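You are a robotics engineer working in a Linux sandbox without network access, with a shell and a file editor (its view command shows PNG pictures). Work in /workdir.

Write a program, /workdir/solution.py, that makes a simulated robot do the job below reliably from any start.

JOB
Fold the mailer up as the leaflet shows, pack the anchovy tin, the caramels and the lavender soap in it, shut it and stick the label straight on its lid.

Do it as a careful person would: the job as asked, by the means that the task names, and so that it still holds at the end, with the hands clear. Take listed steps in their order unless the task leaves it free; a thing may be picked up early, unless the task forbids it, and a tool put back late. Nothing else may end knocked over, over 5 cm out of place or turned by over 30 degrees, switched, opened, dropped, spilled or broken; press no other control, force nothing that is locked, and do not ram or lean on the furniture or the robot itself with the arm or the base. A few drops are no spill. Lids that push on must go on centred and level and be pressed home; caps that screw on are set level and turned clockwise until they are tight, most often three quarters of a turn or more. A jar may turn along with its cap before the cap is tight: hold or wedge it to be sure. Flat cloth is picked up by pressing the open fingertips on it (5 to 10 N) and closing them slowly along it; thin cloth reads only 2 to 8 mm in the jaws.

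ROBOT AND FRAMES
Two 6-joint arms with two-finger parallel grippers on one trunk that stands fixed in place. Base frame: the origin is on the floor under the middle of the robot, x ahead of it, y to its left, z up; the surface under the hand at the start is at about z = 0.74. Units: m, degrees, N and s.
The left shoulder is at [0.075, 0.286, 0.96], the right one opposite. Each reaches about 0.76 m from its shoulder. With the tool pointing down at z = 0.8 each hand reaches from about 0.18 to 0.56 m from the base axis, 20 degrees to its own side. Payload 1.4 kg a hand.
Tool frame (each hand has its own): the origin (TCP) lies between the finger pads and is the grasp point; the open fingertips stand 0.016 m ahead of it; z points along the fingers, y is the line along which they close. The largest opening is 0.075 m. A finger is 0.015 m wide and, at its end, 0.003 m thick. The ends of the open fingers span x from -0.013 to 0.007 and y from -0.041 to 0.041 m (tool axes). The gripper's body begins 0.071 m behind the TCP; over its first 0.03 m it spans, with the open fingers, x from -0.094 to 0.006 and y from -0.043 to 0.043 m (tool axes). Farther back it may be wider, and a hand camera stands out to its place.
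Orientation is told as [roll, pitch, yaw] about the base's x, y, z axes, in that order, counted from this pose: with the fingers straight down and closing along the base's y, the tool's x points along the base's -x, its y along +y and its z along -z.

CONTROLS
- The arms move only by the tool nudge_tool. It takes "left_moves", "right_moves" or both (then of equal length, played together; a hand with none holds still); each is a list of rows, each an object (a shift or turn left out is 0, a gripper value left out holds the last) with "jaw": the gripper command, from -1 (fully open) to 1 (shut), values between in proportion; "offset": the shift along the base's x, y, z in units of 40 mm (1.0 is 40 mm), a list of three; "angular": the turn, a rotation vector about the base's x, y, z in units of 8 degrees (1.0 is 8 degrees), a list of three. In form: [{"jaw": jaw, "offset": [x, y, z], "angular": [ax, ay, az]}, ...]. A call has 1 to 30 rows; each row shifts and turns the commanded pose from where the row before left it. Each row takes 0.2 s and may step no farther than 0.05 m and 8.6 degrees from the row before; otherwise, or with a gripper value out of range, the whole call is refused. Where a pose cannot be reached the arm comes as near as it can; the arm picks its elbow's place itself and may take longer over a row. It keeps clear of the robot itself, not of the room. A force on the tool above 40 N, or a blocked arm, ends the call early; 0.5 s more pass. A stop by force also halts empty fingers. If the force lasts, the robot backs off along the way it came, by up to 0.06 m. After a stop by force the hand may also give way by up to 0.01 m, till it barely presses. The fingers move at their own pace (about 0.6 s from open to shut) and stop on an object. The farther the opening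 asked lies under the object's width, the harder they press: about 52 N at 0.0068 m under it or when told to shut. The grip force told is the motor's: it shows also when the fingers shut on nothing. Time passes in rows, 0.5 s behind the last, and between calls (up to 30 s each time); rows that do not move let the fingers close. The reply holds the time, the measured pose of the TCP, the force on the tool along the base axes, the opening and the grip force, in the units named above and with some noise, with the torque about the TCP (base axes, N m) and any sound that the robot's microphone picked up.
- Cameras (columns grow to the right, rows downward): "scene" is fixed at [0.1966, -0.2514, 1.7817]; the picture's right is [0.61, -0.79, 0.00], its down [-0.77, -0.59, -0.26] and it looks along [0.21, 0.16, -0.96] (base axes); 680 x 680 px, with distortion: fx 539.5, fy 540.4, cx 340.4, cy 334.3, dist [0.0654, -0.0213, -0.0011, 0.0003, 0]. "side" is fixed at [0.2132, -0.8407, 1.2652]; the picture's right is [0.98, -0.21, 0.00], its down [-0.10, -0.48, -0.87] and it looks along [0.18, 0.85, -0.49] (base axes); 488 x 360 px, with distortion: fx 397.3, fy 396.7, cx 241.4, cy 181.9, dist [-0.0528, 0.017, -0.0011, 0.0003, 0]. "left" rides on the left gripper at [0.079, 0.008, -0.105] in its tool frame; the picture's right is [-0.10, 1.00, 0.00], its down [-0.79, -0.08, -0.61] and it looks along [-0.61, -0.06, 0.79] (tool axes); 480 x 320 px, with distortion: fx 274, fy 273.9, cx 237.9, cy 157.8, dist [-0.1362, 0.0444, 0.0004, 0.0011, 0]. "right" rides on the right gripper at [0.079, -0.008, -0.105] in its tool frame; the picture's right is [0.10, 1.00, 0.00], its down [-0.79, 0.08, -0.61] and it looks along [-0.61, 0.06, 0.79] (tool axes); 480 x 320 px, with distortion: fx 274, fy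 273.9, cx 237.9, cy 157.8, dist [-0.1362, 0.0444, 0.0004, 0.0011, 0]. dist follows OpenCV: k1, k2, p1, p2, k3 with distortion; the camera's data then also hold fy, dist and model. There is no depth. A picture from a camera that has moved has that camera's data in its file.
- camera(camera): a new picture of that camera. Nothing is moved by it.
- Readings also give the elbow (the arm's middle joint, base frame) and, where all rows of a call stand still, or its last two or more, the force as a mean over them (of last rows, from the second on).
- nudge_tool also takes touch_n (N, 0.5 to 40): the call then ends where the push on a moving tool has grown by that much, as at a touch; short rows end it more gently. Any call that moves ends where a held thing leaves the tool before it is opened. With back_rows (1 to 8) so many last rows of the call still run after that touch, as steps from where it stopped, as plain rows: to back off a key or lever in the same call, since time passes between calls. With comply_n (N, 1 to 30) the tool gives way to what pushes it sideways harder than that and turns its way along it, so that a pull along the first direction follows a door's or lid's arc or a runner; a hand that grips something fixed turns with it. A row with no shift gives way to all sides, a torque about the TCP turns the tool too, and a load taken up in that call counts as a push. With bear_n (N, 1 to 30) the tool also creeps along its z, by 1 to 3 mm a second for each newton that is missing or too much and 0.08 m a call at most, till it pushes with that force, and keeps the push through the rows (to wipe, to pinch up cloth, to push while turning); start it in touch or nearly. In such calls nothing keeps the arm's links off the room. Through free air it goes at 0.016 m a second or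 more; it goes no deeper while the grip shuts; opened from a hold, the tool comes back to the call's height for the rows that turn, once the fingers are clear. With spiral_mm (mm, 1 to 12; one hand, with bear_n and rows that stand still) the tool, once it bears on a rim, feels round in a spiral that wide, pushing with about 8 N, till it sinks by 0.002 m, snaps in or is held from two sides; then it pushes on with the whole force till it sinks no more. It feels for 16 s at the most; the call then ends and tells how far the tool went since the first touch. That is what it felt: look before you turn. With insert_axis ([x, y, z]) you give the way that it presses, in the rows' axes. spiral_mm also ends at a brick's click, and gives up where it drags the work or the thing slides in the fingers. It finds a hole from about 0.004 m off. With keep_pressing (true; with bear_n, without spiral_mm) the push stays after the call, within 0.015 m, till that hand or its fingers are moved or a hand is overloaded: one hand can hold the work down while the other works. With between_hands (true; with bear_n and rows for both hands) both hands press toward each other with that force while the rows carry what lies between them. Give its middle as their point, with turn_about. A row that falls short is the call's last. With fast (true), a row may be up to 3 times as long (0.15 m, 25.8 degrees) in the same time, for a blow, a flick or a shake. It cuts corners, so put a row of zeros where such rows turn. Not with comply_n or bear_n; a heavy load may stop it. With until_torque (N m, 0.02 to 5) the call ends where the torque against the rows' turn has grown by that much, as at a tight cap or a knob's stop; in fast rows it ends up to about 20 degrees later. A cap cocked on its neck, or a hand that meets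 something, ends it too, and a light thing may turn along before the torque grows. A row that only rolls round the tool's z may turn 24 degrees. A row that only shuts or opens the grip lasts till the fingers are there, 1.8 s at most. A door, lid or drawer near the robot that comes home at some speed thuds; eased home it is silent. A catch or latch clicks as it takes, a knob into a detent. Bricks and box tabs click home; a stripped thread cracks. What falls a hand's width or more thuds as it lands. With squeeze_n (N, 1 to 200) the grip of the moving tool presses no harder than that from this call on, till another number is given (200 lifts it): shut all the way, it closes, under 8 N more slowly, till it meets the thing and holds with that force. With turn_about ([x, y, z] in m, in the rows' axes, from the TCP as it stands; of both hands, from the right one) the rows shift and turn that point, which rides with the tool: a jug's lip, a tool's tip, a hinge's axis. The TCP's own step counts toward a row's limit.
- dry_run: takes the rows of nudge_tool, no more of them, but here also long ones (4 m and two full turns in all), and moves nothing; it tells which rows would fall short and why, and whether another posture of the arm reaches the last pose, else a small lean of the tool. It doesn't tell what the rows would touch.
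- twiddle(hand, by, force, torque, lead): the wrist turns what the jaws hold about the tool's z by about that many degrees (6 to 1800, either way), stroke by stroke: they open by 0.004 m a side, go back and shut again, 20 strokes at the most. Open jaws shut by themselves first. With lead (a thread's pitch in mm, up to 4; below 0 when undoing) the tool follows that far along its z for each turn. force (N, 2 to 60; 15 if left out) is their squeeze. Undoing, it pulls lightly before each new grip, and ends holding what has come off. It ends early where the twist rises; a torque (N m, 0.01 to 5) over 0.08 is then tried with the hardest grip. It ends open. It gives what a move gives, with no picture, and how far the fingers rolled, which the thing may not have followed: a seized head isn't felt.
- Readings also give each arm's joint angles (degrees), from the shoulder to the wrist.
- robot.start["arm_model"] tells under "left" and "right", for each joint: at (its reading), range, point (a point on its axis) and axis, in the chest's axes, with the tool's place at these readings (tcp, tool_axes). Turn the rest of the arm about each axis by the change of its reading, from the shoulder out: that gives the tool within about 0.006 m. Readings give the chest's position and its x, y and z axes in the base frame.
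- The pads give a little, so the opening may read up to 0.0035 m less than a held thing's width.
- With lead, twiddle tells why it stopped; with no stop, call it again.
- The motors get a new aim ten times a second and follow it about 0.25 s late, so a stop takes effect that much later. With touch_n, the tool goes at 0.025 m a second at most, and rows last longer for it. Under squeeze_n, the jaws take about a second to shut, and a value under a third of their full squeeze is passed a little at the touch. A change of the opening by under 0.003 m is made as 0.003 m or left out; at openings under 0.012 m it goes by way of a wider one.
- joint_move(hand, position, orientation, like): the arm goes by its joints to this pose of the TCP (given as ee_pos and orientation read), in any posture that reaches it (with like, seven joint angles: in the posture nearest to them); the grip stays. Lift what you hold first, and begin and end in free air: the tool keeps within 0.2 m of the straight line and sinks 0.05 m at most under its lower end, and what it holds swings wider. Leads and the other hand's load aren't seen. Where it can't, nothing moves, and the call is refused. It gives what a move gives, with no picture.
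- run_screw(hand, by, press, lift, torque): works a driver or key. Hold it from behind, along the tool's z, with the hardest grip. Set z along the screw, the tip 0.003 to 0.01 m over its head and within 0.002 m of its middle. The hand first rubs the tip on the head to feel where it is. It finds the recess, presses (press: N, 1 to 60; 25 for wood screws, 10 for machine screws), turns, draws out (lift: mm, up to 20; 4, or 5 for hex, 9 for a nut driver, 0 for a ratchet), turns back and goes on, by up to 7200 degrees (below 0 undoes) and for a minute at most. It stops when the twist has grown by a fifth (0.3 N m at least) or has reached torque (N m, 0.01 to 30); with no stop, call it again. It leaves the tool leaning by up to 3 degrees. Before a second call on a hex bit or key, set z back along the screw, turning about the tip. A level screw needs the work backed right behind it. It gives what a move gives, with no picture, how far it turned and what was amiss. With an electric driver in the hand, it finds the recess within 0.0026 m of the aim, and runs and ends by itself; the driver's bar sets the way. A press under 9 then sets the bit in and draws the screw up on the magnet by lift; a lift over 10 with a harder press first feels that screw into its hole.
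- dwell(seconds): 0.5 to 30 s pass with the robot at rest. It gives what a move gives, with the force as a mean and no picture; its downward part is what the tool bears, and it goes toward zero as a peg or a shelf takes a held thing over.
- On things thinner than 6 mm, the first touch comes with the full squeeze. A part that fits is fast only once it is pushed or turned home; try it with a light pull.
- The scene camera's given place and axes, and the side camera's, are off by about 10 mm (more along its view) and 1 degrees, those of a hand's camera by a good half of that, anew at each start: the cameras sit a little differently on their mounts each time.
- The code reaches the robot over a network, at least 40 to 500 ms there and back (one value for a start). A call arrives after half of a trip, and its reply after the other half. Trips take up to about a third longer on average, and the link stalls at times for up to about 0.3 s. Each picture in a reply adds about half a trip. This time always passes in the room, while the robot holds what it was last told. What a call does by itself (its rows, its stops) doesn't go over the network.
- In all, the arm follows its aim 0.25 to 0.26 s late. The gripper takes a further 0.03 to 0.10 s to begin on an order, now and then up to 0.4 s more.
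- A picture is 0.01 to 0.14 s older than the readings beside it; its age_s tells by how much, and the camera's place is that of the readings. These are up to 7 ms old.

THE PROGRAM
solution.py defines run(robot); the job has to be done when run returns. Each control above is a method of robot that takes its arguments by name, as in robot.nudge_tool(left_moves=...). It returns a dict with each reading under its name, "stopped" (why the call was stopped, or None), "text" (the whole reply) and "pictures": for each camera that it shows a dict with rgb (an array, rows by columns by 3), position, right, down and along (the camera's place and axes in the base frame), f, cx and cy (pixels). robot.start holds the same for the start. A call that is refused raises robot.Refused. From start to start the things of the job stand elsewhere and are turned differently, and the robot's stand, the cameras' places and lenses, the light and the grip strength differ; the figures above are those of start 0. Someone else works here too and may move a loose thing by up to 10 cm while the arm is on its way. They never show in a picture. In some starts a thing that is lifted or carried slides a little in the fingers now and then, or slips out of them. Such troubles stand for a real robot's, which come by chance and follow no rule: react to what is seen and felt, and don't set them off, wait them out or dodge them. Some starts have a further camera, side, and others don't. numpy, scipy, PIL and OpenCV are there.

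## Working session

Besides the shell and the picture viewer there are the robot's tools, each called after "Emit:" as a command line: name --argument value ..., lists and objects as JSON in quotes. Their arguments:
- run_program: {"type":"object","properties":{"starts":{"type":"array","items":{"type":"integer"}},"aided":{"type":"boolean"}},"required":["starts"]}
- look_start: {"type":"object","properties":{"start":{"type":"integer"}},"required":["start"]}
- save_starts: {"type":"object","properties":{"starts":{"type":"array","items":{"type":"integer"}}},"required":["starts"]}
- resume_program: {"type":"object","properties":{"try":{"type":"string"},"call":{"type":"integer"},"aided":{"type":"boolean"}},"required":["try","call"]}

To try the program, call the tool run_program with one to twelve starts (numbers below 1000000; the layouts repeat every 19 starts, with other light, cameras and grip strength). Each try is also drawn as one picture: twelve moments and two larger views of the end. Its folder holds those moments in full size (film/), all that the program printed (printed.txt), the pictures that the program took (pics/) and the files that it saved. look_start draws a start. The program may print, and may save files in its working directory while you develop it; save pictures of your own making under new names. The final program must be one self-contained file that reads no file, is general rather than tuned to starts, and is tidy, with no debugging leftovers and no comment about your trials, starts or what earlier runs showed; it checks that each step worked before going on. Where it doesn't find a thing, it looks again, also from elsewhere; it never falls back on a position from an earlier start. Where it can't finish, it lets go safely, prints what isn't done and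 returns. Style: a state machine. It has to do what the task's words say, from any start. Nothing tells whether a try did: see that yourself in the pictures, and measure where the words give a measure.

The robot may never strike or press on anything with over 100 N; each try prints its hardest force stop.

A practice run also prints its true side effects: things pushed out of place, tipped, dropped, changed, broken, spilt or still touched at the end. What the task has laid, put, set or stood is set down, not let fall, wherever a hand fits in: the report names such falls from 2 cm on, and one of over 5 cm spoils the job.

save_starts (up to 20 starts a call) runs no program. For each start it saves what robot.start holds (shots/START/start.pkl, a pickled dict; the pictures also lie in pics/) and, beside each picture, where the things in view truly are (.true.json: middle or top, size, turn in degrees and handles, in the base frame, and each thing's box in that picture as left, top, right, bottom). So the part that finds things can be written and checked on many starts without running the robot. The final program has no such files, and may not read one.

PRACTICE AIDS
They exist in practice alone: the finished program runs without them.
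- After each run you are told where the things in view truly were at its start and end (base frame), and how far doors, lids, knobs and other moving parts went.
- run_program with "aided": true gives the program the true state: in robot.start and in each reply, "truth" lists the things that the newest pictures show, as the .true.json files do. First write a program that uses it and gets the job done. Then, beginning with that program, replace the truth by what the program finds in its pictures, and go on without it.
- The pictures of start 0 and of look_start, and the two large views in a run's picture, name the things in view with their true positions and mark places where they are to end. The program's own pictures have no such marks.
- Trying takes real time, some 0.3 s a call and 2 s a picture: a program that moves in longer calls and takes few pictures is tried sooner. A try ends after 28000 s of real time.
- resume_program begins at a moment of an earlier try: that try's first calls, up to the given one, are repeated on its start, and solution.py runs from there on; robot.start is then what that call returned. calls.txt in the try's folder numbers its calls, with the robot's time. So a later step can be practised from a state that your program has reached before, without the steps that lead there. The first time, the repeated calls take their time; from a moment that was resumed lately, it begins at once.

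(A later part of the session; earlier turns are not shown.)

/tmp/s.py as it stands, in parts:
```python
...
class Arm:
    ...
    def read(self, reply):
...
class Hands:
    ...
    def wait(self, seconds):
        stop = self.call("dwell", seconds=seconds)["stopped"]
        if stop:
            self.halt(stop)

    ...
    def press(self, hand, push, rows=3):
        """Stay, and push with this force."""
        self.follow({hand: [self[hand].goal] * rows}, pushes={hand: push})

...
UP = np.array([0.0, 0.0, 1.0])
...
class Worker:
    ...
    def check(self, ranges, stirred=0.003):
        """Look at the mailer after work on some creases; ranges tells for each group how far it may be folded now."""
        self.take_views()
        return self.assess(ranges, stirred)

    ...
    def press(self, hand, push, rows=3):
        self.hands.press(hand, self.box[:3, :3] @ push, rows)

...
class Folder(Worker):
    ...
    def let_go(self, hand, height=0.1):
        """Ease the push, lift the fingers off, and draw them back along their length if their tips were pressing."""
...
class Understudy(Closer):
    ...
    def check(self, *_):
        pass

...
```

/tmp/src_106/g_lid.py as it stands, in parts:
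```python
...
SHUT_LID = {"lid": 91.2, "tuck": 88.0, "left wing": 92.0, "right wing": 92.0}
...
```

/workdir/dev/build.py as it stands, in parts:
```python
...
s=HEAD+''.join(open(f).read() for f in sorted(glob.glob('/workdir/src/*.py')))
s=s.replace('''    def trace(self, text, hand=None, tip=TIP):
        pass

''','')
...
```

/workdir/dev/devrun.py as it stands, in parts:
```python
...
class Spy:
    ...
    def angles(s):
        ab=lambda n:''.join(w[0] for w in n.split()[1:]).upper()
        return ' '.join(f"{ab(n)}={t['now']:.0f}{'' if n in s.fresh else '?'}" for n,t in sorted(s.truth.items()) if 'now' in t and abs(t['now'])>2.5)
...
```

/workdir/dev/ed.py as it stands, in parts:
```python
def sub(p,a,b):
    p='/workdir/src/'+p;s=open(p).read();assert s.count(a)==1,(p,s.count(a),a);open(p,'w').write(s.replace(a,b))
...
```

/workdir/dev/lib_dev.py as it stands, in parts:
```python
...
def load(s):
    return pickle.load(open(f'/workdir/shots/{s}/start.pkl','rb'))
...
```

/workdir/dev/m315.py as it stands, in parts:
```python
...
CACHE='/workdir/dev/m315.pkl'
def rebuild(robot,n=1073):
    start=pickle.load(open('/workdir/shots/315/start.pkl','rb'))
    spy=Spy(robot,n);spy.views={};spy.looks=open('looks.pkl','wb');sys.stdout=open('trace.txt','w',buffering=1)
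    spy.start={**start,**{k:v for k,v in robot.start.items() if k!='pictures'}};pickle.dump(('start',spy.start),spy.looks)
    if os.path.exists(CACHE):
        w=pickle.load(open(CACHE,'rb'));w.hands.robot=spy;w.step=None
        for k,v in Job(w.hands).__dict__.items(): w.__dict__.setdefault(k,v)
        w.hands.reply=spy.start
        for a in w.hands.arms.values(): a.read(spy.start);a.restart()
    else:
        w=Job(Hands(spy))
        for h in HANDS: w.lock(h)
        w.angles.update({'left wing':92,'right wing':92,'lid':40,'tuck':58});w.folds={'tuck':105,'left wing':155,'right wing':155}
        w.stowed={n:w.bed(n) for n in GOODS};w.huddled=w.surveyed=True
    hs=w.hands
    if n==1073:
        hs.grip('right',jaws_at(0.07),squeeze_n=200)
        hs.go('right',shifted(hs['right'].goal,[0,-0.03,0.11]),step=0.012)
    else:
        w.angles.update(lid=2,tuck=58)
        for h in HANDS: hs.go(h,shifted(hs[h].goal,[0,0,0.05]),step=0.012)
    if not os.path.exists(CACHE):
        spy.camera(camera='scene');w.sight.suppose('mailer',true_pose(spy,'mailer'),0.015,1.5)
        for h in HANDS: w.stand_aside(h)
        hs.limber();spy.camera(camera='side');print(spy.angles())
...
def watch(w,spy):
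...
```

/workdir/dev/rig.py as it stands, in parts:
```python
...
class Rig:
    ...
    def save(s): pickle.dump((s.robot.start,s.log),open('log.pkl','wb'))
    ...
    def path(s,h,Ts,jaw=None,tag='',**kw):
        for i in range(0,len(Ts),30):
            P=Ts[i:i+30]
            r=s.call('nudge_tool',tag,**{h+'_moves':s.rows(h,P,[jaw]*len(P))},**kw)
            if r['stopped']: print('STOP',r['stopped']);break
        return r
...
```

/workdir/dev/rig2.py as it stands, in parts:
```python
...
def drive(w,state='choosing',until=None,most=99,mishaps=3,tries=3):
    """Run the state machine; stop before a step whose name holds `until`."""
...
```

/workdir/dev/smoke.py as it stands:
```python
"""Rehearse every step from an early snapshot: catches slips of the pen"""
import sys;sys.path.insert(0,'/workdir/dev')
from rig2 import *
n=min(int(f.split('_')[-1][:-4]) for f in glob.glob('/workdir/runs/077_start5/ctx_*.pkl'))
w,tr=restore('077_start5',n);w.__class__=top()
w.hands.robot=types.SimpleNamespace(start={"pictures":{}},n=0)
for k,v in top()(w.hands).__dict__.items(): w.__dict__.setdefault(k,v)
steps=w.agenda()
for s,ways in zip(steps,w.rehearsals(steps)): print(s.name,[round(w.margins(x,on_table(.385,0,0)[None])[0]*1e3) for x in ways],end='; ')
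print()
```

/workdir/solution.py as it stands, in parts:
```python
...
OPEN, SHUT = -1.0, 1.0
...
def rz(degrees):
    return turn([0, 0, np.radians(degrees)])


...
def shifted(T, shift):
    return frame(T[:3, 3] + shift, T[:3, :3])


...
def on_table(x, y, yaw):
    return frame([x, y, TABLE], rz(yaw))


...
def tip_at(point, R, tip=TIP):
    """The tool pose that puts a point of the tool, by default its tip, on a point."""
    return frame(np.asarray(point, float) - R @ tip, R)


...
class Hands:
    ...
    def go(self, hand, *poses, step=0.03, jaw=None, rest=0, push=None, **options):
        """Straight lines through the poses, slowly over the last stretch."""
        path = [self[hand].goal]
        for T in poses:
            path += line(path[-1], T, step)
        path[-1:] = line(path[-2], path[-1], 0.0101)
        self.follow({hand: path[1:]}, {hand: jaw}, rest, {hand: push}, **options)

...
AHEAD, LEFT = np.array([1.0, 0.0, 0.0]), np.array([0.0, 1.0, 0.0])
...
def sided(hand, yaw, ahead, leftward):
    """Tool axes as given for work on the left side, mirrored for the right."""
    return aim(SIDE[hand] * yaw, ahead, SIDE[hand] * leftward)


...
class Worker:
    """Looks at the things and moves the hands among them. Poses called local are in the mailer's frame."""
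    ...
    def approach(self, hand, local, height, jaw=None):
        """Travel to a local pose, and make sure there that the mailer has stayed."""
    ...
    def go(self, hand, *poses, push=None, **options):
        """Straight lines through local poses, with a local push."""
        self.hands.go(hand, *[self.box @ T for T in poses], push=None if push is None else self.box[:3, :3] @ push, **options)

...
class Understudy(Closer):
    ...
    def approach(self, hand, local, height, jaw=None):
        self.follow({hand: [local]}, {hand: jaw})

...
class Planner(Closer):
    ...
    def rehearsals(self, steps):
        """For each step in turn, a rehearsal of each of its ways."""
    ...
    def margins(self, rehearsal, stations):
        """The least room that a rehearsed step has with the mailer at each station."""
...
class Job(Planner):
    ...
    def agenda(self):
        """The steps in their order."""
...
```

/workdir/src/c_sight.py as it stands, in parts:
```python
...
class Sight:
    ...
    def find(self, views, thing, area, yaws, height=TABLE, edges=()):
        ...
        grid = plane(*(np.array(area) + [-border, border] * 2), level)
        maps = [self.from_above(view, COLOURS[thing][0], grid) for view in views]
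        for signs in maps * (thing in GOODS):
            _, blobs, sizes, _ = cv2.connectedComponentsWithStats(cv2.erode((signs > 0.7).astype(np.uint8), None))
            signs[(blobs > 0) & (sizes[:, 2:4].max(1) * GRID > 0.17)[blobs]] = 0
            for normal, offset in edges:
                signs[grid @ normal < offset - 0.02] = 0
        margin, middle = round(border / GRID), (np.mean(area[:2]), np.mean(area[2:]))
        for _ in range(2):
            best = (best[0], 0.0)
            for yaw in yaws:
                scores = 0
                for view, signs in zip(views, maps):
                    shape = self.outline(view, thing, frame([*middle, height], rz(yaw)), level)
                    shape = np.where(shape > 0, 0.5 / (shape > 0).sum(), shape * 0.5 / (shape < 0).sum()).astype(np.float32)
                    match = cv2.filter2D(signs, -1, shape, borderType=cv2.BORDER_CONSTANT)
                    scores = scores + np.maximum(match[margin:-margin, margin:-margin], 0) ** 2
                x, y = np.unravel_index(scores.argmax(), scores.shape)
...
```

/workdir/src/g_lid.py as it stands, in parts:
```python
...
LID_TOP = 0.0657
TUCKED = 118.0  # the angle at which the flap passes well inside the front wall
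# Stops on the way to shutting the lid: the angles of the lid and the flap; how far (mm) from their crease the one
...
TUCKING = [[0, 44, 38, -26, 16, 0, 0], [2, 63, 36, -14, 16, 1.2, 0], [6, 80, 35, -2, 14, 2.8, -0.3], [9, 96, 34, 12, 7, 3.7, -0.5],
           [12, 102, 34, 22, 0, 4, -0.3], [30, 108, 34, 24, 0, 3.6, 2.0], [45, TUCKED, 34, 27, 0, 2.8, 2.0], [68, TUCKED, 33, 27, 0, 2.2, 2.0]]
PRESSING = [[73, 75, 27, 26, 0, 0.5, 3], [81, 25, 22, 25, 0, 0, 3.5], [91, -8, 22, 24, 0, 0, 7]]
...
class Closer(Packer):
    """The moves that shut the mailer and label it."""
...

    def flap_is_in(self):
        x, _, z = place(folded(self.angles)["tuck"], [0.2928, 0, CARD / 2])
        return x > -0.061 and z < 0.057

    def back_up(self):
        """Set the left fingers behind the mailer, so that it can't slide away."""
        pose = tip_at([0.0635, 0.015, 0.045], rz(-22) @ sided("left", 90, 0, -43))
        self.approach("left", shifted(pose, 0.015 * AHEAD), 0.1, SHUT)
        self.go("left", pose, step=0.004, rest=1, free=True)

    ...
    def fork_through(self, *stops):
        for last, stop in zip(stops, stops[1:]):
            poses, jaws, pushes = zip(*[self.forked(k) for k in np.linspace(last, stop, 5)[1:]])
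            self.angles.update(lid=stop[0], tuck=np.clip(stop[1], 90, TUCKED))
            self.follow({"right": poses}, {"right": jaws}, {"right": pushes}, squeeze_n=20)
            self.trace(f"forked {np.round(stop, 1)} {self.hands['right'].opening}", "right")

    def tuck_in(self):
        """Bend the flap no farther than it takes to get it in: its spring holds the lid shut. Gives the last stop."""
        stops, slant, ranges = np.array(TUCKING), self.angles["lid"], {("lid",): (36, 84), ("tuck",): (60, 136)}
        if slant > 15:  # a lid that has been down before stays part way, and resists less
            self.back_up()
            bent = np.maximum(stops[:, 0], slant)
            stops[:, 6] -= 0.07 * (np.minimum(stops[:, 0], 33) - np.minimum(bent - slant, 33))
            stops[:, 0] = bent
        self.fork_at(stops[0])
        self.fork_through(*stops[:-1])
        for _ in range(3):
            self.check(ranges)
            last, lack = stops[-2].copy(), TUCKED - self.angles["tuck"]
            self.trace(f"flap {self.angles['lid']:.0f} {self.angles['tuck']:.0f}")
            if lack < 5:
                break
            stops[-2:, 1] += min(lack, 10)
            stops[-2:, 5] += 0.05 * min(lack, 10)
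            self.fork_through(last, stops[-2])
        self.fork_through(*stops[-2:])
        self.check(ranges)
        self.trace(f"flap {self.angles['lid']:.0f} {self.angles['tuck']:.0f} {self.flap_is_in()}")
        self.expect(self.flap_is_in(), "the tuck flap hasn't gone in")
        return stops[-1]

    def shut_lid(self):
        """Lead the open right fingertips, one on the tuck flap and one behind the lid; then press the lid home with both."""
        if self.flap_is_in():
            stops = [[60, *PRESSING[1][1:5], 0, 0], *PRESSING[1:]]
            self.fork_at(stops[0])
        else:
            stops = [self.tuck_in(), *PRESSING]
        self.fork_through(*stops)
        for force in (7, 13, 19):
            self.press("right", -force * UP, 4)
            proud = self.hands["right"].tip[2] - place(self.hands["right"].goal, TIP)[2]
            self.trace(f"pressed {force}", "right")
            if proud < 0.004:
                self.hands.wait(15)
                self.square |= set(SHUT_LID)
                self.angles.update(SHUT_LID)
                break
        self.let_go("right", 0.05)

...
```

```bash
cd /workdir/dev; cp /tmp/sol_106.py ../solution.py; cat > /tmp/e3.py <<'E'
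from ed import *
sub('g_lid.py','TUCKED = 110.0  # the angle at which the flap passes inside the front wall','TUCKED = 118.0  # the angle at which the flap passes well inside the front wall')
sub('g_lid.py','[30, 104, 34, 24, 0, 3.6, 2.0]','[30, 108, 34, 24, 0, 3.6, 2.0]')
sub('g_lid.py','if lack < 3:','if lack < 5:')
sub('g_lid.py','[69, TUCKED, 33, 27, 0, 2.3, 2.1]','[68, TUCKED, 33, 27, 0, 2.2, 2.0]')
E
PYTHONPATH=. python /tmp/e3.py; cat > /tmp/b.py <<'E'
import sys;sys.path.insert(0,'/workdir/dev')
from rig2 import *
w=pickle.load(open('m315.pkl','rb'));w.hands.robot=types.SimpleNamespace(start={"pictures":{}},n=0);w.step=None
Worker.trace=lambda *a,**k:None
st=np.array([on_table(*p) for p in ((.403,.009,-12),(.385,0,0),(.37,-.05,9),(.37,0,0),(.385,-.05,0),(.38,-.03,-8),(.36,-.05,-8))])
for lid in (30,54):
  w.angles.update(lid=lid,tuck=58)
  step=[s for s in w.agenda() if s.name=='shut the lid']
  Closer.back_up=lambda self:None
  print(lid,'none',np.round(w.margins(next(w.rehearsals(step))[0],st)*1e3))
  for y in (0.015,0.04):
   for tw in (0,10,22):
    for lean in (30,43,55):
        def back_up(self):
            pose = tip_at([0.0635, y, 0.05], rz(-tw) @ sided("left", 90, 0, -lean))
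            self.approach("left", shifted(pose, 0.015 * AHEAD), 0.1, SHUT)
            self.go("left", pose, step=0.004, rest=1, free=True)
        Closer.back_up=back_up
        print(lid,y,tw,lean,np.round(w.margins(next(w.rehearsals(step))[0],st)*1e3))
E
python /tmp/b.py
```

```text
30 none [74. 50. 31. 37. 49. 50. 33.]
30 0.015 0 30 [ 17.   3. -38.   6.  -5.  13.  15.]
30 0.015 0 43 [ 19.  13. -43.  14.  -7.  18.  17.]
30 0.015 0 55 [ 40.  10. -57.   7. -18.  27.  11.]
30 0.015 10 30 [15.  1. -7.  4. -2. 11. 13.]
30 0.015 10 43 [19. 16. -2. 17. 16. 21. 23.]
30 0.015 10 55 [ 10.  43. -12.  37.  32.  46.  33.]
30 0.015 22 30 [-50.  -0.  -8.   3.  -3.   9.  11.]
30 0.015 22 43 [-110.   19.   19.   21.   19.    5.   19.]
30 0.015 22 55 [-198.   30.   31.   37.   25.  -37.    9.]
30 0.04 0 30 [ 15.   6. -29.   8.   4.  13.  15.]
30 0.04 0 43 [ 30.  28. -33.  27.   4.  30.  30.]
30 0.04 0 55 [ 53.  26. -46.  24.  -5.  43.  26.]
30 0.04 10 30 [14.  5.  6.  7.  5. 11. 13.]
30 0.04 10 43 [18. 31.  9. 31. 33. 33. 33.]
30 0.04 10 55 [ 6. 50.  1. 37. 47. 48. 33.]
30 0.04 22 30 [-45.   4.   6.   6.   5.  11.  13.]
30 0.04 22 43 [-117.   33.   31.   34.   35.    7.   22.]
30 0.04 22 55 [-217.   31.   31.   37.   28.  -37.   10.]
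54 none [73. 50. 19. 38. 47. 50. 34.]
54 0.015 0 30 [ 17.   3. -38.   6.  -5.  13.  15.]
54 0.015 0 43 [ 19.  13. -43.  14.  -7.  18.  17.]
54 0.015 0 55 [ 40.  10. -57.   7. -18.  27.  11.]
54 0.015 10 30 [15.  1. -7.  4. -2. 11. 13.]
54 0.015 10 43 [19. 16. -2. 17. 16. 21. 23.]
54 0.015 10 55 [ 10.  43. -12.  38.  32.  46.  34.]
54 0.015 22 30 [-50.  -0.  -8.   3.  -3.   9.  11.]
54 0.015 22 43 [-110.   19.   19.   21.   19.    5.   19.]
54 0.015 22 55 [-198.   30.   19.   38.   25.  -37.    9.]
54 0.04 0 30 [ 15.   6. -29.   8.   4.  13.  15.]
54 0.04 0 43 [ 30.  28. -33.  27.   4.  30.  30.]
54 0.04 0 55 [ 53.  26. -46.  24.  -5.  43.  26.]
54 0.04 10 30 [14.  5.  6.  7.  5. 11. 13.]
54 0.04 10 43 [18. 31.  9. 31. 33. 33. 34.]
54 0.04 10 55 [ 6. 50.  1. 38. 47. 48. 34.]
54 0.04 22 30 [-45.   4.   6.   6.   5.  11.  13.]
54 0.04 22 43 [-117.   33.   19.   34.   35.    7.   22.]
54 0.04 22 55 [-217.   31.   19.   38.   28.  -37.   10.]
```

```bash
cd /workdir/dev; cat > /tmp/e4.py <<'E'
from ed import *
sub('g_lid.py','tip_at([0.0635, 0.015, 0.045], rz(-22) @ sided("left", 90, 0, -43))','tip_at([0.0645, 0.025, 0.05], rz(-11) @ sided("left", 90, 0, -43))')
E
PYTHONPATH=. python /tmp/e4.py; python build.py /tmp/sol_next.py; cd ..; cat > solution.py <<'E'
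import sys; sys.path.insert(0,'/workdir/dev')
from m315 import *
def run(robot):
    w,spy=rebuild(robot,1073);watch(w,spy)
    try: drive(w,'choosing',most=2,until='label')
    finally: sys.stdout=sys.__stdout__
E
```

```text
2727 lines, longest 158
```

Emit:
resume_program --try "106_start315" --call 1073 --aided true

```text
start 315: the program ran to its end; ended at 1750 s after 65 calls; force stops 0; side effects: none; picture: runs/114_start315/film.png
truly, at the start (base frame, m): mailer middle [0.373, 0.103, 0.741], turned -38.0 degrees; anchovy tin middle [0.471, 0.585, 0.749], turned -140.0 degrees; mailer inside top [0.376, 0.106, 0.743], turned -38.0 degrees; caramels middle [0.285, 0.364, 0.749], turned 105.0 degrees; lavender soap middle [0.427, -0.344, 0.749], turned -38.0 degrees; label middle [0.627, -0.211, 0.815], turned -119.0 degrees; mailer left back ear middle [0.332, 0.248, 0.741], turned to 0.0 degrees (shut 90.0, open 0.0); mailer left outer wall middle [0.27, 0.183, 0.741], turned to -0.0 degrees (shut 90.0, open 0.0); mailer left wall top middle [0.243, 0.204, 0.741], turned to 0.0 degrees (shut 90.0, open 0.0); mailer left inner wall middle [0.216, 0.225, 0.741], turned to 0.0 degrees (shut 90.0, open 0.0); mailer left lid wing middle [0.396, 0.313, 0.741], turned to 0.0 degrees (shut 90.0, open 0.0); mailer back wall middle [0.429, 0.175, 0.741], turned to -0.0 degrees (shut 90.0, open 0.0); mailer left front ear middle [0.223, 0.107, 0.741], turned to -0.0 degrees (shut 90.0, open 0.0); mailer lid middle [0.483, 0.245, 0.741], turned to -0.0 degrees (shut 90.0, open 0.0); mailer front wall middle [0.318, 0.032, 0.741], turned to 0.0 degrees (shut 90.0, open 0.0); mailer tuck flap middle [0.535, 0.313, 0.741], turned to -0.0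 degrees (shut 90.0, open 0.0)
truly, at the end (base frame, m): label middle [0.627, -0.211, 0.815], turned -119.0 degrees; mailer right wall top middle [0.382, -0.088, 0.804], turned to 92.9 degrees (shut 90.0, open 0.0); mailer left wall top middle [0.415, 0.1, 0.804], turned to 93.3 degrees (shut 90.0, open 0.0); mailer right outer wall middle [0.381, -0.091, 0.773], turned to 89.6 degrees (shut 90.0, open 0.0); mailer right inner wall middle [0.383, -0.084, 0.773], turned to 86.5 degrees (shut 90.0, open 0.0); mailer right lid wing middle [0.384, -0.079, 0.779], turned to 91.2 degrees (shut 90.0, open 0.0); mailer left outer wall middle [0.416, 0.103, 0.773], turned to 89.6 degrees (shut 90.0, open 0.0); mailer left inner wall middle [0.415, 0.096, 0.773], turned to 86.1 degrees (shut 90.0, open 0.0); mailer left lid wing middle [0.414, 0.091, 0.779], turned to 91.8 degrees (shut 90.0, open 0.0); mailer front wall middle [0.34, 0.017, 0.773], turned to 89.4 degrees (shut 90.0, open 0.0); mailer tuck flap middle [0.343, 0.016, 0.772], turned to 88.3 degrees (shut 90.0, open 0.0); mailer lid middle [0.399, 0.006, 0.802], turned to 91.3 degrees (shut 90.0, open 0.0); mailer back wall middle [0.456, -0.004, 0.773], turned to 91.0 degrees (shut 90.0, open 0.0); label feeder middle [0.659, -0.229, 0.777], turned -119.0 degrees
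truly, parts that move: mailer left back ear turns from 90 (shut) to 0 (open) degrees: 0 at the start, 0 to 0 on the way, 0 at the end; mailer left outer wall turns from 90 (shut) to 0 (open) degrees: -0 at the start, -0 to 89.6 on the way, 89.6 at the end; mailer left wall top turns from 90 (shut) to 0 (open) degrees: 0 at the start, 0 to 93.3 on the way, 93.3 at the end; mailer left inner wall turns from 90 (shut) to 0 (open) degrees: 0 at the start, 0 to 86.1 on the way, 86.1 at the end; mailer left lid wing turns from 90 (shut) to 0 (open) degrees: 0 at the start, 0 to 91.9 on the way, 91.8 at the end; mailer back wall turns from 90 (shut) to 0 (open) degrees: -0 at the start, -0 to 91.2 on the way, 91 at the end; mailer left front ear turns from 90 (shut) to 0 (open) degrees: -0 at the start, -0 to 89.5 on the way, 89.5 at the end; mailer lid turns from 90 (shut) to 0 (open) degrees: -0 at the start, -0 to 91.3 on the way, 91.3 at the end
```

```bash
cd /workdir; cp /tmp/sol_next.py solution.py; d=$(ls -d runs/11*_start315 | tail -1); grep -v -E "scan|search|locate|SEE|lags|hold " $d/trace.txt | cut -c1-170 | tail -80
```

```text
  [1076] room r 92
  [1081] rooms [13.4]
  [1081] station for 2 steps
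  [1081] == shut the lid ()
1666 s: shut the lid
  [1082] room l 8
  [1088] room r 12
  [1097] forked [ 34.3  63.   36.  -14.   16.    1.2  -0.1] 0.049 r [-19.3  16.1 170.3] miss [-1.  -1.1 -1.9] felt [ 1.   0.3 -1.5]
   TRUE 34.3 64.7 395 9 741 y-12 t0
  [1099] forked [34.3 80.  35.  -2.  14.   2.8 -0.7] 0.049 r [-14.6  16.2 158.4] miss [-1.4 -1.2 -0.5] felt [ 2.2  0.2 -2.4]
   TRUE 34.4 83.3 395 9 741 y-12 t0
  [1101] forked [34.3 96.  34.  12.   7.   3.7 -1.1] 0.0432 r [ -6.7  16.  149.1] miss [-5.4 -1.  -2.9] felt [ 2.4  0.3 -2.8]
   TRUE 33.5 100.7 395 9 741 y-12 t0
  [1103] forked [ 34.3 102.   34.   22.    0.    4.   -1.1] 0.0377 r [ -4.8  15.5 141.2] miss [-6.2 -0.5 -2.4] felt [ 2.5  0.4 -3. ]
   TRUE 34.1 106.7 396 8 741 y-12 t0
  [1105] forked [ 34.3 108.   34.   24.    0.    3.6  -0.1] 0.0377 r [ -8.7  14.5 137.8] miss [-0.5  0.5 -1.1] felt [ 2.5  0.8 -4.2]
   TRUE 38.1 104.0 397 7 741 y-12 t0
  [1107] forked [ 45.  118.   34.   27.    0.    2.8   0.4] 0.0342 r [-23.3  14.1 118.3] miss [5.6 0.9 2.2] felt [ 3.1  0.6 -2. ]
   TRUE 53.1 105.3 397 7 741 y-12 t0
  [1112] flap 53 116
  [1113] forked [ 68.  118.   33.   27.    0.    2.2   2. ] 0.0339 r [-40.8  13.6  77.9] miss [7.3 1.4 8.7] felt [ 2.1 -0.   0.4]
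   TRUE 75.3 100.7 398 6 741 y-11 t0
  [1118] flap 76 116 True
  [1119] forked [73.  75.  27.  26.   0.   0.5  3. ] 0.0441 r [-40.4  11.9  78. ] miss [-5.3  3.1  5.9] felt [-2.3 -0.5 -0.7]
   TRUE 75.4 100.6 400 6 741 y-10 t0
  [1121] forked [81.  25.  22.  25.   0.   0.   3.5] 0.047 r [-46.5  11.2  75.5] miss [-6.   3.8  3.4] felt [-1.9 -0.1 -1.1]
   TRUE 82.0 96.6 400 6 741 y-10 t0
  [1123] forked [91 -8 22 24  0  0  7] 0.047 r [-50.5   9.5  63.8] miss [-3.9  5.5  1.8] felt [-0.7  0.7 -5.6]
   TRUE 91.3 88.3 400 6 741 y-10 t0
  [1125] pressed 7 r [-50.6   9.5  63.8] miss [-3.9  5.5  1.7] felt [-0.6  0.9 -6. ]
  [1131] room l 95
  [1133] room r 94
  [1138] case floor 91 0.87
--- snapshot at call 1138
END arranging 1138 179s 05:58 BW=91 FW=89 LFE=90? LIW=86 LLW=92 LOW=90 LWT=93 L=91 RIW=86 RLW=91 ROW=90 RWT=93 TF=88 | 399 6 741 y-10 t0
cpu 7s mem 184MB
```

```bash
cd /workdir; for r in 112 113 114; do grep -B7 "flap " runs/${r}_start315/trace.txt | grep -v -E "forked|TRUE|^--" | cut -c1-120; done; sed -n '/^class View/,/^class Sight/p' src/c_sight.py | sed -n '/def edges/,/def /p'; python - <<'E'
from PIL import Image
import glob,os
sel=[]
for r in (114,112,113):
    fs=sorted(glob.glob(f'runs/{r}_start315/pics/*_right.png'));sel+=fs[-3:-1]
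W=Image.new('RGB',(720*2,480*3))
for i,f in enumerate(sel): W.paste(Image.open(f).convert('RGB').resize((720,480),Image.LANCZOS),((i%2)*720,(i//2)*480))
W.save('/tmp/m.png');print(sel)
E
```

```text
  [1091] locate mailer 236 0.89
  [1091] SEE mailer  395 8 y-12.8 err 5 -1 0.2 L=44(43) T=112(113) 0.2s
  [1091] scan lid 44 44 2
  [1091] scan tuck 112 104 -3
  [1091] locate mailer 237 0.89
  [1091] SEE mailer  395 8 y-12.8 err 5 -1 0.2 0.2s
  [1091] flap 44 112
  [1098] locate mailer 270 0.90
  [1098] SEE mailer  395 7 y-12.9 err 5 -0 0.1 L=74(74) T=108(102) 0.3s
  [1098] scan lid 74 76 1
  [1098] scan tuck 108 92 -22
  [1098] locate mailer 282 0.88
  [1098] SEE mailer  395 7 y-12.9 err 5 -0 0.1 T=110(102) 0.3s
  [1098] flap 75 110 True
  [1093] locate mailer 235 0.89
  [1093] SEE mailer  395 8 y-13.3 err 6 -0 0.7 L=50(49) T=129(124) 0.2s
  [1093] scan lid 50 48 3
  [1093] scan tuck 129 104 -10
  [1093] locate mailer 236 0.89
  [1093] SEE mailer  395 8 y-13.3 err 6 -0 0.7 T=128(124) 0.2s
  [1093] flap 50 128
  [1099] locate mailer 282 0.89
  [1099] SEE mailer  397 6 y-13.2 err 5 -1 0.8 L=76(76) T=126(116) 0.2s
  [1099] scan lid 76 80 8
  [1099] scan tuck 126 88 -12
  [1099] locate mailer 281 0.89
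  [1099] SEE mailer  397 6 y-13.2 err 5 -1 0.8 T=126(116) 0.2s
  [1099] flap 77 126 True
  [1112] locate mailer 123 0.74
  [1112] SEE mailer  403 8 y-11.5 err 6 1 0.5 L=53(53) T=116(105) 0.2s
  [1112] scan lid 53 52 2
  [1112] scan tuck 116 116 0
  [1112] locate mailer 124 0.73
  [1112] SEE mailer  403 8 y-11.4 err 6 1 0.6 T=116(105) 0.1s
  [1112] flap 53 116
  [1118] locate mailer 163 0.85
  [1118] SEE mailer  406 7 y-10.9 err 7 1 0.1 L=73(75) T=116(101) 0.2s
  [1118] scan lid 73 76 5
  [1118] scan tuck 116 88 -14
  [1118] locate mailer 157 0.88
  [1118] SEE mailer  407 7 y-10.9 err 8 1 0.1 L=76(75) T=116(101) 0.2s
  [1118] flap 76 116 True
    def edges(self, thing, pixels, across, thin, reach):
        """How far along its normal the nearest edge, or thin line, lies from each pixel; NaN if none is within reach."""
        _, weights, least = COLOURS[thing]
        if thing not in self.shades:
            self.shades[thing] = self.rgb @ np.float32(weights)
        steps = np.arange(-int(reach.max()) - 4, int(reach.max()) + 4.1, 0.5)
        lines, along = pixels[:, None] + steps[:, None] * across[:, None], across[:, None, ::-1] * [1, -1]
        shade = sum(self.sample(self.shades[thing], lines + k * along, np.nan) for k in (-1.3, 0, 1.3)) / 3

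        def at(k):
['runs/114_start315/pics/1176_right.png', 'runs/114_start315/pics/1182_right.png', 'runs/112_start315/pics/1154_right.png', 'runs/112_start315/pics/1161_right.png', 'runs/113_start315/pics/1157_right.png', 'runs/113_start315/pics/1163_right.png']
```

View /tmp/m.png

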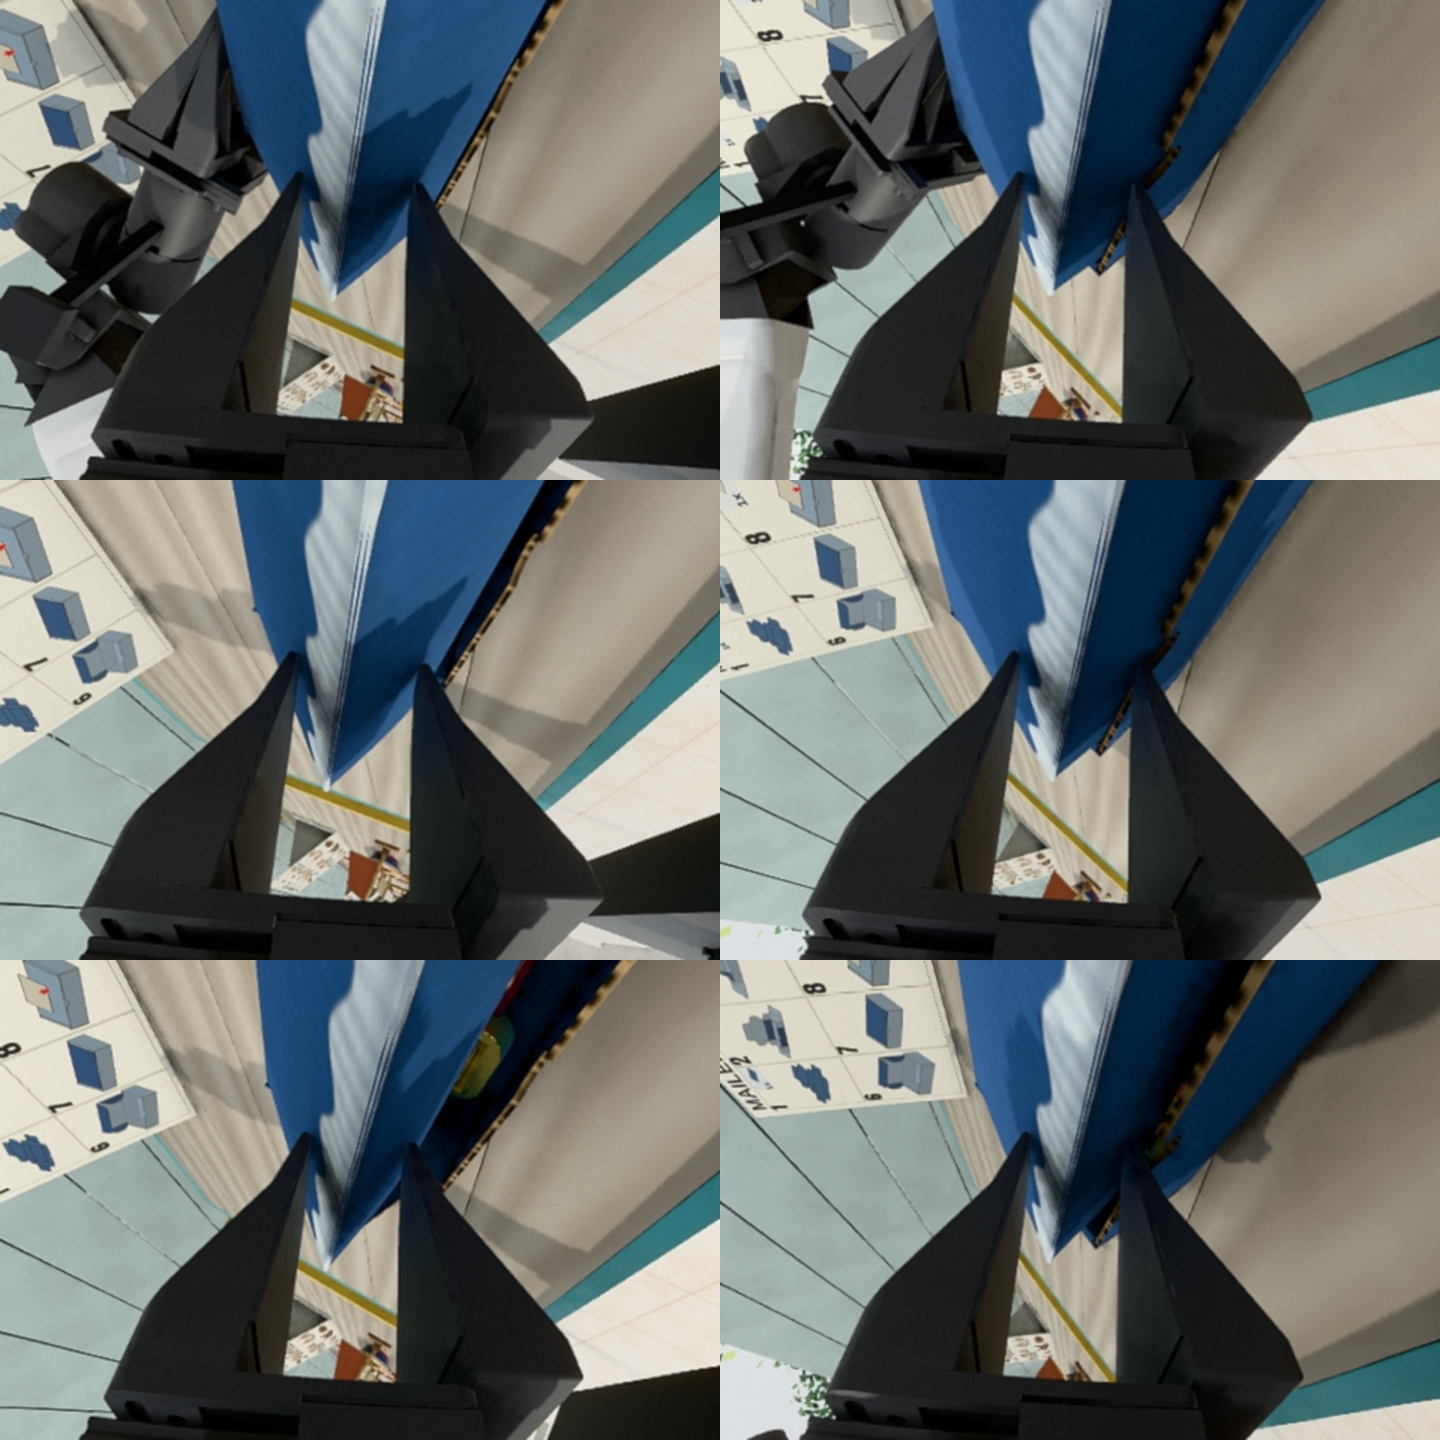

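```bash
cd /workdir/dev; cat > /tmp/e5.py <<'E'
from ed import *
sub('g_lid.py','''        for _ in range(3):
            self.check(ranges)''','''        for _ in range(2):
            self.check(ranges)''')
sub('g_lid.py','''        if self.flap_is_in():
            stops = [[60,''','''        if self.angles["lid"] > 66:  # only a flap that is in holds the lid so low
            stops = [[60,''')
sub('g_lid.py','''    def flap_is_in(self):
''','''    def flap_is_in(self):
        """Whether the end of the tuck flap lies inside the front wall; pictures show it wherever it is outside."""
''')
s=open('m315.py').read()
s=s.replace("def rebuild(robot,n=1073):","def rebuild(robot,n=1073,fail=False):").replace("    if n==1073:\n","""    if fail:
        w.fork_through([60,100,33,27,0,1,1],[69,95,33,27,0,1,2],*PRESSING);w.press('right',-7*UP,4);hs.wait(15)
        w.square|=set(SHUT_LID);w.angles.update(SHUT_LID);w.let_go('right',0.05)
        w.step=[s for s in w.agenda() if s.name=='shut the lid'][0]
        return w,spy
    if n==1073:
""")
open('m315.py','w').write(s)
E
PYTHONPATH=. python /tmp/e5.py; python build.py /tmp/sol_next.py; cd ..; cat > solution.py <<'E'
import sys; sys.path.insert(0,'/workdir/dev')
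from m315 import *
def run(robot):
    w,spy=rebuild(robot,1073,True);watch(w,spy)
    try: drive(w,'checking',most=4)
    finally: sys.stdout=sys.__stdout__
E
```

```text
2728 lines, longest 158
```

Emit:
resume_program --try "106_start315" --call 1073 --aided true

```text
start 315: the program ran to its end; ended at 2006 s after 237 calls; force stops 0; side effects: none; picture: runs/115_start315/film.png
truly, at the start (base frame, m): mailer middle [0.373, 0.103, 0.741], turned -38.0 degrees; anchovy tin middle [0.471, 0.585, 0.749], turned -140.0 degrees; mailer inside top [0.376, 0.106, 0.743], turned -38.0 degrees; caramels middle [0.285, 0.364, 0.749], turned 105.0 degrees; lavender soap middle [0.427, -0.344, 0.749], turned -38.0 degrees; label middle [0.627, -0.211, 0.815], turned -119.0 degrees; mailer left back ear middle [0.332, 0.248, 0.741], turned to 0.0 degrees (shut 90.0, open 0.0); mailer left outer wall middle [0.27, 0.183, 0.741], turned to -0.0 degrees (shut 90.0, open 0.0); mailer left wall top middle [0.243, 0.204, 0.741], turned to 0.0 degrees (shut 90.0, open 0.0); mailer left inner wall middle [0.216, 0.225, 0.741], turned to 0.0 degrees (shut 90.0, open 0.0); mailer left lid wing middle [0.396, 0.313, 0.741], turned to 0.0 degrees (shut 90.0, open 0.0); mailer back wall middle [0.429, 0.175, 0.741], turned to -0.0 degrees (shut 90.0, open 0.0); mailer left front ear middle [0.223, 0.107, 0.741], turned to -0.0 degrees (shut 90.0, open 0.0); mailer lid middle [0.483, 0.245, 0.741], turned to -0.0 degrees (shut 90.0, open 0.0); mailer front wall middle [0.318, 0.032, 0.741], turned to 0.0 degrees (shut 90.0, open 0.0); mailer tuck flap middle [0.535, 0.313, 0.741], turned to -0.0 degrees (shut 90.0, open 0.0)
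truly, at the end (base frame, m): label middle [0.388, 0.0, 0.804], turned -99.0 degrees; mailer right wall top middle [0.373, -0.072, 0.804], turned to 92.7 degrees (shut 90.0, open 0.0); mailer left wall top middle [0.402, 0.116, 0.804], turned to 93.2 degrees (shut 90.0, open 0.0); mailer right outer wall middle [0.372, -0.075, 0.773], turned to 89.6 degrees (shut 90.0, open 0.0); mailer right inner wall middle [0.373, -0.068, 0.773], turned to 86.6 degrees (shut 90.0, open 0.0); mailer right lid wing middle [0.374, -0.064, 0.779], turned to 91.1 degrees (shut 90.0, open 0.0); mailer left outer wall middle [0.402, 0.119, 0.773], turned to 89.6 degrees (shut 90.0, open 0.0); mailer left inner wall middle [0.401, 0.112, 0.773], turned to 86.1 degrees (shut 90.0, open 0.0); mailer left lid wing middle [0.401, 0.107, 0.779], turned to 91.7 degrees (shut 90.0, open 0.0); mailer front wall middle [0.328, 0.031, 0.773], turned to 89.2 degrees (shut 90.0, open 0.0); mailer tuck flap middle [0.331, 0.031, 0.772], turned to 88.5 degrees (shut 90.0, open 0.0); mailer lid middle [0.387, 0.022, 0.802], turned to 91.1 degrees (shut 90.0, open 0.0); mailer back wall middle [0.445, 0.013, 0.773], turned to 91.2 degrees (shut 90.0, open 0.0); label feeder middle [0.659, -0.229, 0.777], turned -119.0 degrees
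truly, parts that move: mailer left back ear turns from 90 (shut) to 0 (open) degrees: 0 at the start, 0 to 0 on the way, 0 at the end; mailer left outer wall turns from 90 (shut) to 0 (open) degrees: -0 at the start, -0 to 89.6 on the way, 89.6 at the end; mailer left wall top turns from 90 (shut) to 0 (open) degrees: 0 at the start, 0 to 93.3 on the way, 93.2 at the end; mailer left inner wall turns from 90 (shut) to 0 (open) degrees: 0 at the start, 0 to 86.1 on the way, 86.1 at the end; mailer left lid wing turns from 90 (shut) to 0 (open) degrees: 0 at the start, 0 to 91.9 on the way, 91.7 at the end; mailer back wall turns from 90 (shut) to 0 (open) degrees: -0 at the start, -0 to 91.2 on the way, 91.2 at the end; mailer left front ear turns from 90 (shut) to 0 (open) degrees: -0 at the start, -0 to -0 on the way, -0 at the end; mailer lid turns from 90 (shut) to 0 (open) degrees: -0 at the start, -0 to 91.5 on the way, 91.1 at the end
```

```bash
cd /workdir; cp /tmp/sol_next.py solution.py; d=$(ls -d runs/11*_start315 | tail -1); grep -v -E "scan|search|locate|SEE|lags|hold " $d/trace.txt | cut -c1-150 | tail -90
```

```text
  [1074] forked [69 95 33 27  0  1  2] 0.0412 r [-48.   13.1  77.3] miss [7.7 1.9 8.5] felt [ 1.2 -0.5 -2.1]
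  [1075] forked [73.  75.  27.  26.   0.   0.5  3. ] 0.0444 r [-46.7  14.9  79.3] miss [1.  0.1 4.6] felt [-1.  -0.9 -2. ]
  [1076] forked [81.  25.  22.  25.   0.   0.   3.5] 0.0476 r [-50.2  14.6  73.3] miss [-2.4  0.4  5.6] felt [-1.6 -1.6  0.8]
  [1077] forked [91 -8 22 24  0  0  7] 0.0473 r [-49.8  14.5  70.3] miss [-4.7  0.5 -4.8] felt [-0.4  0.6 -6.4]
  [1083] room r 92
  [1088] case floor 91 0.75
  [1088] case floor 56 0.88
--- snapshot at call 1088
  [1088] rooms [7.2]
  [1088] station for 2 steps
  [1088] to [395.   0.] -4 in 3
  [1089] room r -4
  !! the mailer has moved ['drive', 'advance', 'arranging', 'arrange', 'slide']
While arranging (shut the lid): the mailer has moved
  [1097] room r 98
  [1102] case floor 55 0.95
--- snapshot at call 1102
  [1102] rooms [1.5]
  [1102] station for 2 steps
  [1102] to [395.  10.] -4 in 3
  [1103] room r -5
  [1132] room r -4
  [1157] room r -4
  [1182] room r 99
  [1183] rooms [15.2]
  [1183] == shut the lid ()
1815 s: shut the lid
  [1184] room l 10
  [1190] room r 2
  [1196] forked [ 54.9  63.   36.  -14.   16.    1.2  -0.1] 0.0496 r [-52.3  15.  133.8] miss [ 0.6 -0.   0.1] felt [ 2.2  0.8 -1.9]
   TRUE 55.3 65.8 405 33 741 y-11 t0
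  [1198] forked [54.9 80.  35.  -2.  14.   2.8 -0.7] 0.0496 r [-42.4  11.9 124.8] miss [-1.7  3.1  0.7] felt [ 3.1  0.8 -2.6]
   TRUE 57.0 80.4 407 31 741 y-10 t0
  [1200] forked [54.9 96.  34.  12.   7.   3.7 -1.1] 0.0438 r [-31.3  10.2 118.1] miss [-5.   4.8 -2.2] felt [ 4.2  1.7 -4. ]
   TRUE 56.8 94.1 411 29 741 y-8 t0
  [1202] forked [ 54.9 102.   34.   22.    0.    4.   -1.1] 0.038 r [-27.4  10.6 110.5] miss [-5.3  4.4 -1.1] felt [ 3.8  1.3 -3.7]
   TRUE 57.7 99.4 412 29 741 y-8 t0
  [1204] forked [ 54.9 108.   34.   24.    0.    3.6  -0.1] 0.038 r [-27.2   9.3 104. ] miss [-3.   5.7  4.1] felt [ 1.5 -0.2  0.1]
   TRUE 60.7 99.8 412 28 741 y-8 t0
  [1206] forked [ 54.9 118.   34.   27.    0.    2.8  -0.3] 0.0345 r [-26.2   9.9 103.6] miss [0.1 5.1 2.9] felt [ 2.4  0.6 -0.7]
   TRUE 61.4 103.8 413 28 741 y-8 t0
  [1211] flap 55 100
  [1212] forked [ 54.9 128.   34.   27.    0.    3.3  -0.3] 0.0293 r [-33.7  11.6  95.6] miss [10.5  3.4 10.7] felt [4.3 0.1 0.8]
   TRUE 66.8 110.8 417 26 741 y-6 t0
  [1217] flap 68 119
  [1218] forked [ 68.  128.   33.   27.    0.    2.7   0.6] 0.029 r [-39.8  12.2  76.2] miss [ 9.2  2.8 10.8] felt [ 4.7  0.8 -0.8]
   TRUE 77.6 113.0 420 25 741 y-5 t0
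  [1223] flap 78 118 True
  [1224] forked [73.  75.  27.  26.   0.   0.5  3. ] 0.0444 r [-50.4  10.6  76.9] miss [4.7 4.4 7. ] felt [-0.4 -0.1 -2.2]
   TRUE 77.4 99.7 414 25 741 y-3 t0
  [1226] forked [81.  25.  22.  25.   0.   0.   3.5] 0.0473 r [-53.3  10.5  72.8] miss [0.8 4.5 6.1] felt [-1.5 -1.   0.6]
   TRUE 85.1 94.2 414 25 741 y-3 t0
  [1228] forked [91 -8 22 24  0  0  7] 0.0473 r [-54.5   9.5  64.8] miss [0.1 5.5 0.7] felt [ 0.1  1.  -6. ]
   TRUE 91.5 88.1 414 25 741 y-3 t0
  [1230] pressed 7 r [-54.6   9.5  64.9] miss [0.1 5.5 0.7] felt [ 0.1  1.1 -6.2]
  [1236] room l 90
  [1238] room r 97
  [1243] case floor 91 0.87
--- snapshot at call 1243
  [1243] rooms [20.3]
  [1243] == stick the label on (50, 0)
1898 s: stick the label on
  [1246] room r 26
  [1252] pinched 0.0003 r [ 205.7 -209.8   86.1] miss [ -8.3  -2.5 -13.1] felt [ 1.1 -0.3 -3.1]
  [1257] peeled 0.28888888888888886 r [ 197.7 -216.   155.3] miss [1.5 2.8 9.7] felt [-0.6  0.6  1.2]
  [1258] room r 25
  [1275] room r 33
  [1299] room r 81
  [1305] room l 86
  [1310] case floor 91 0.86
--- snapshot at call 1310
The mailer is folded, packed, shut and labelled.
END None 1310 575s 06:11 BW=91 FW=89 LIW=86 LLW=92 LOW=90 LWT=93 L=91 RIW=87 RLW=91 ROW=90 RWT=93 TF=88 | 387 22 741 y-9 t0
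cpu 32s mem 190MB
```

```bash
cd /workdir; ls; cmp solution.py /tmp/sol_next.py && echo same; wc -l solution.py; cd dev; python lint.py ../solution.py; python smoke.py 2>&1 | tail -5
```

```text
dev
old
pics
runs
shots
solution.py
src
src_v1
start0
same
2728 solution.py
unused function run
unused local follow rest
unused local approach height
unused local stick_label tilt
undefined set()
crease the front and back walls [8, 8]; raise the back wall [51, 33]; stand the back wall up [56, 32]; stand the front wall up [29, 26]; fold the right front ear in [34]; fold the left front ear in [31]; fold the right back ear in [33]; fold the left back ear in [39]; raise the right side [34]; roll the right side in [17, 17]; raise the left side [62]; roll the left side in [42, 42]; pack the anchovy tin [60]; pack the caramels [60]; pack the lavender soap [62]; draw the goods off the walls [62]; fold the right wing in [44]; fold the left wing in [54]; crease the tuck flap [28]; shut the lid [15]; stick the label on [23]; 
```

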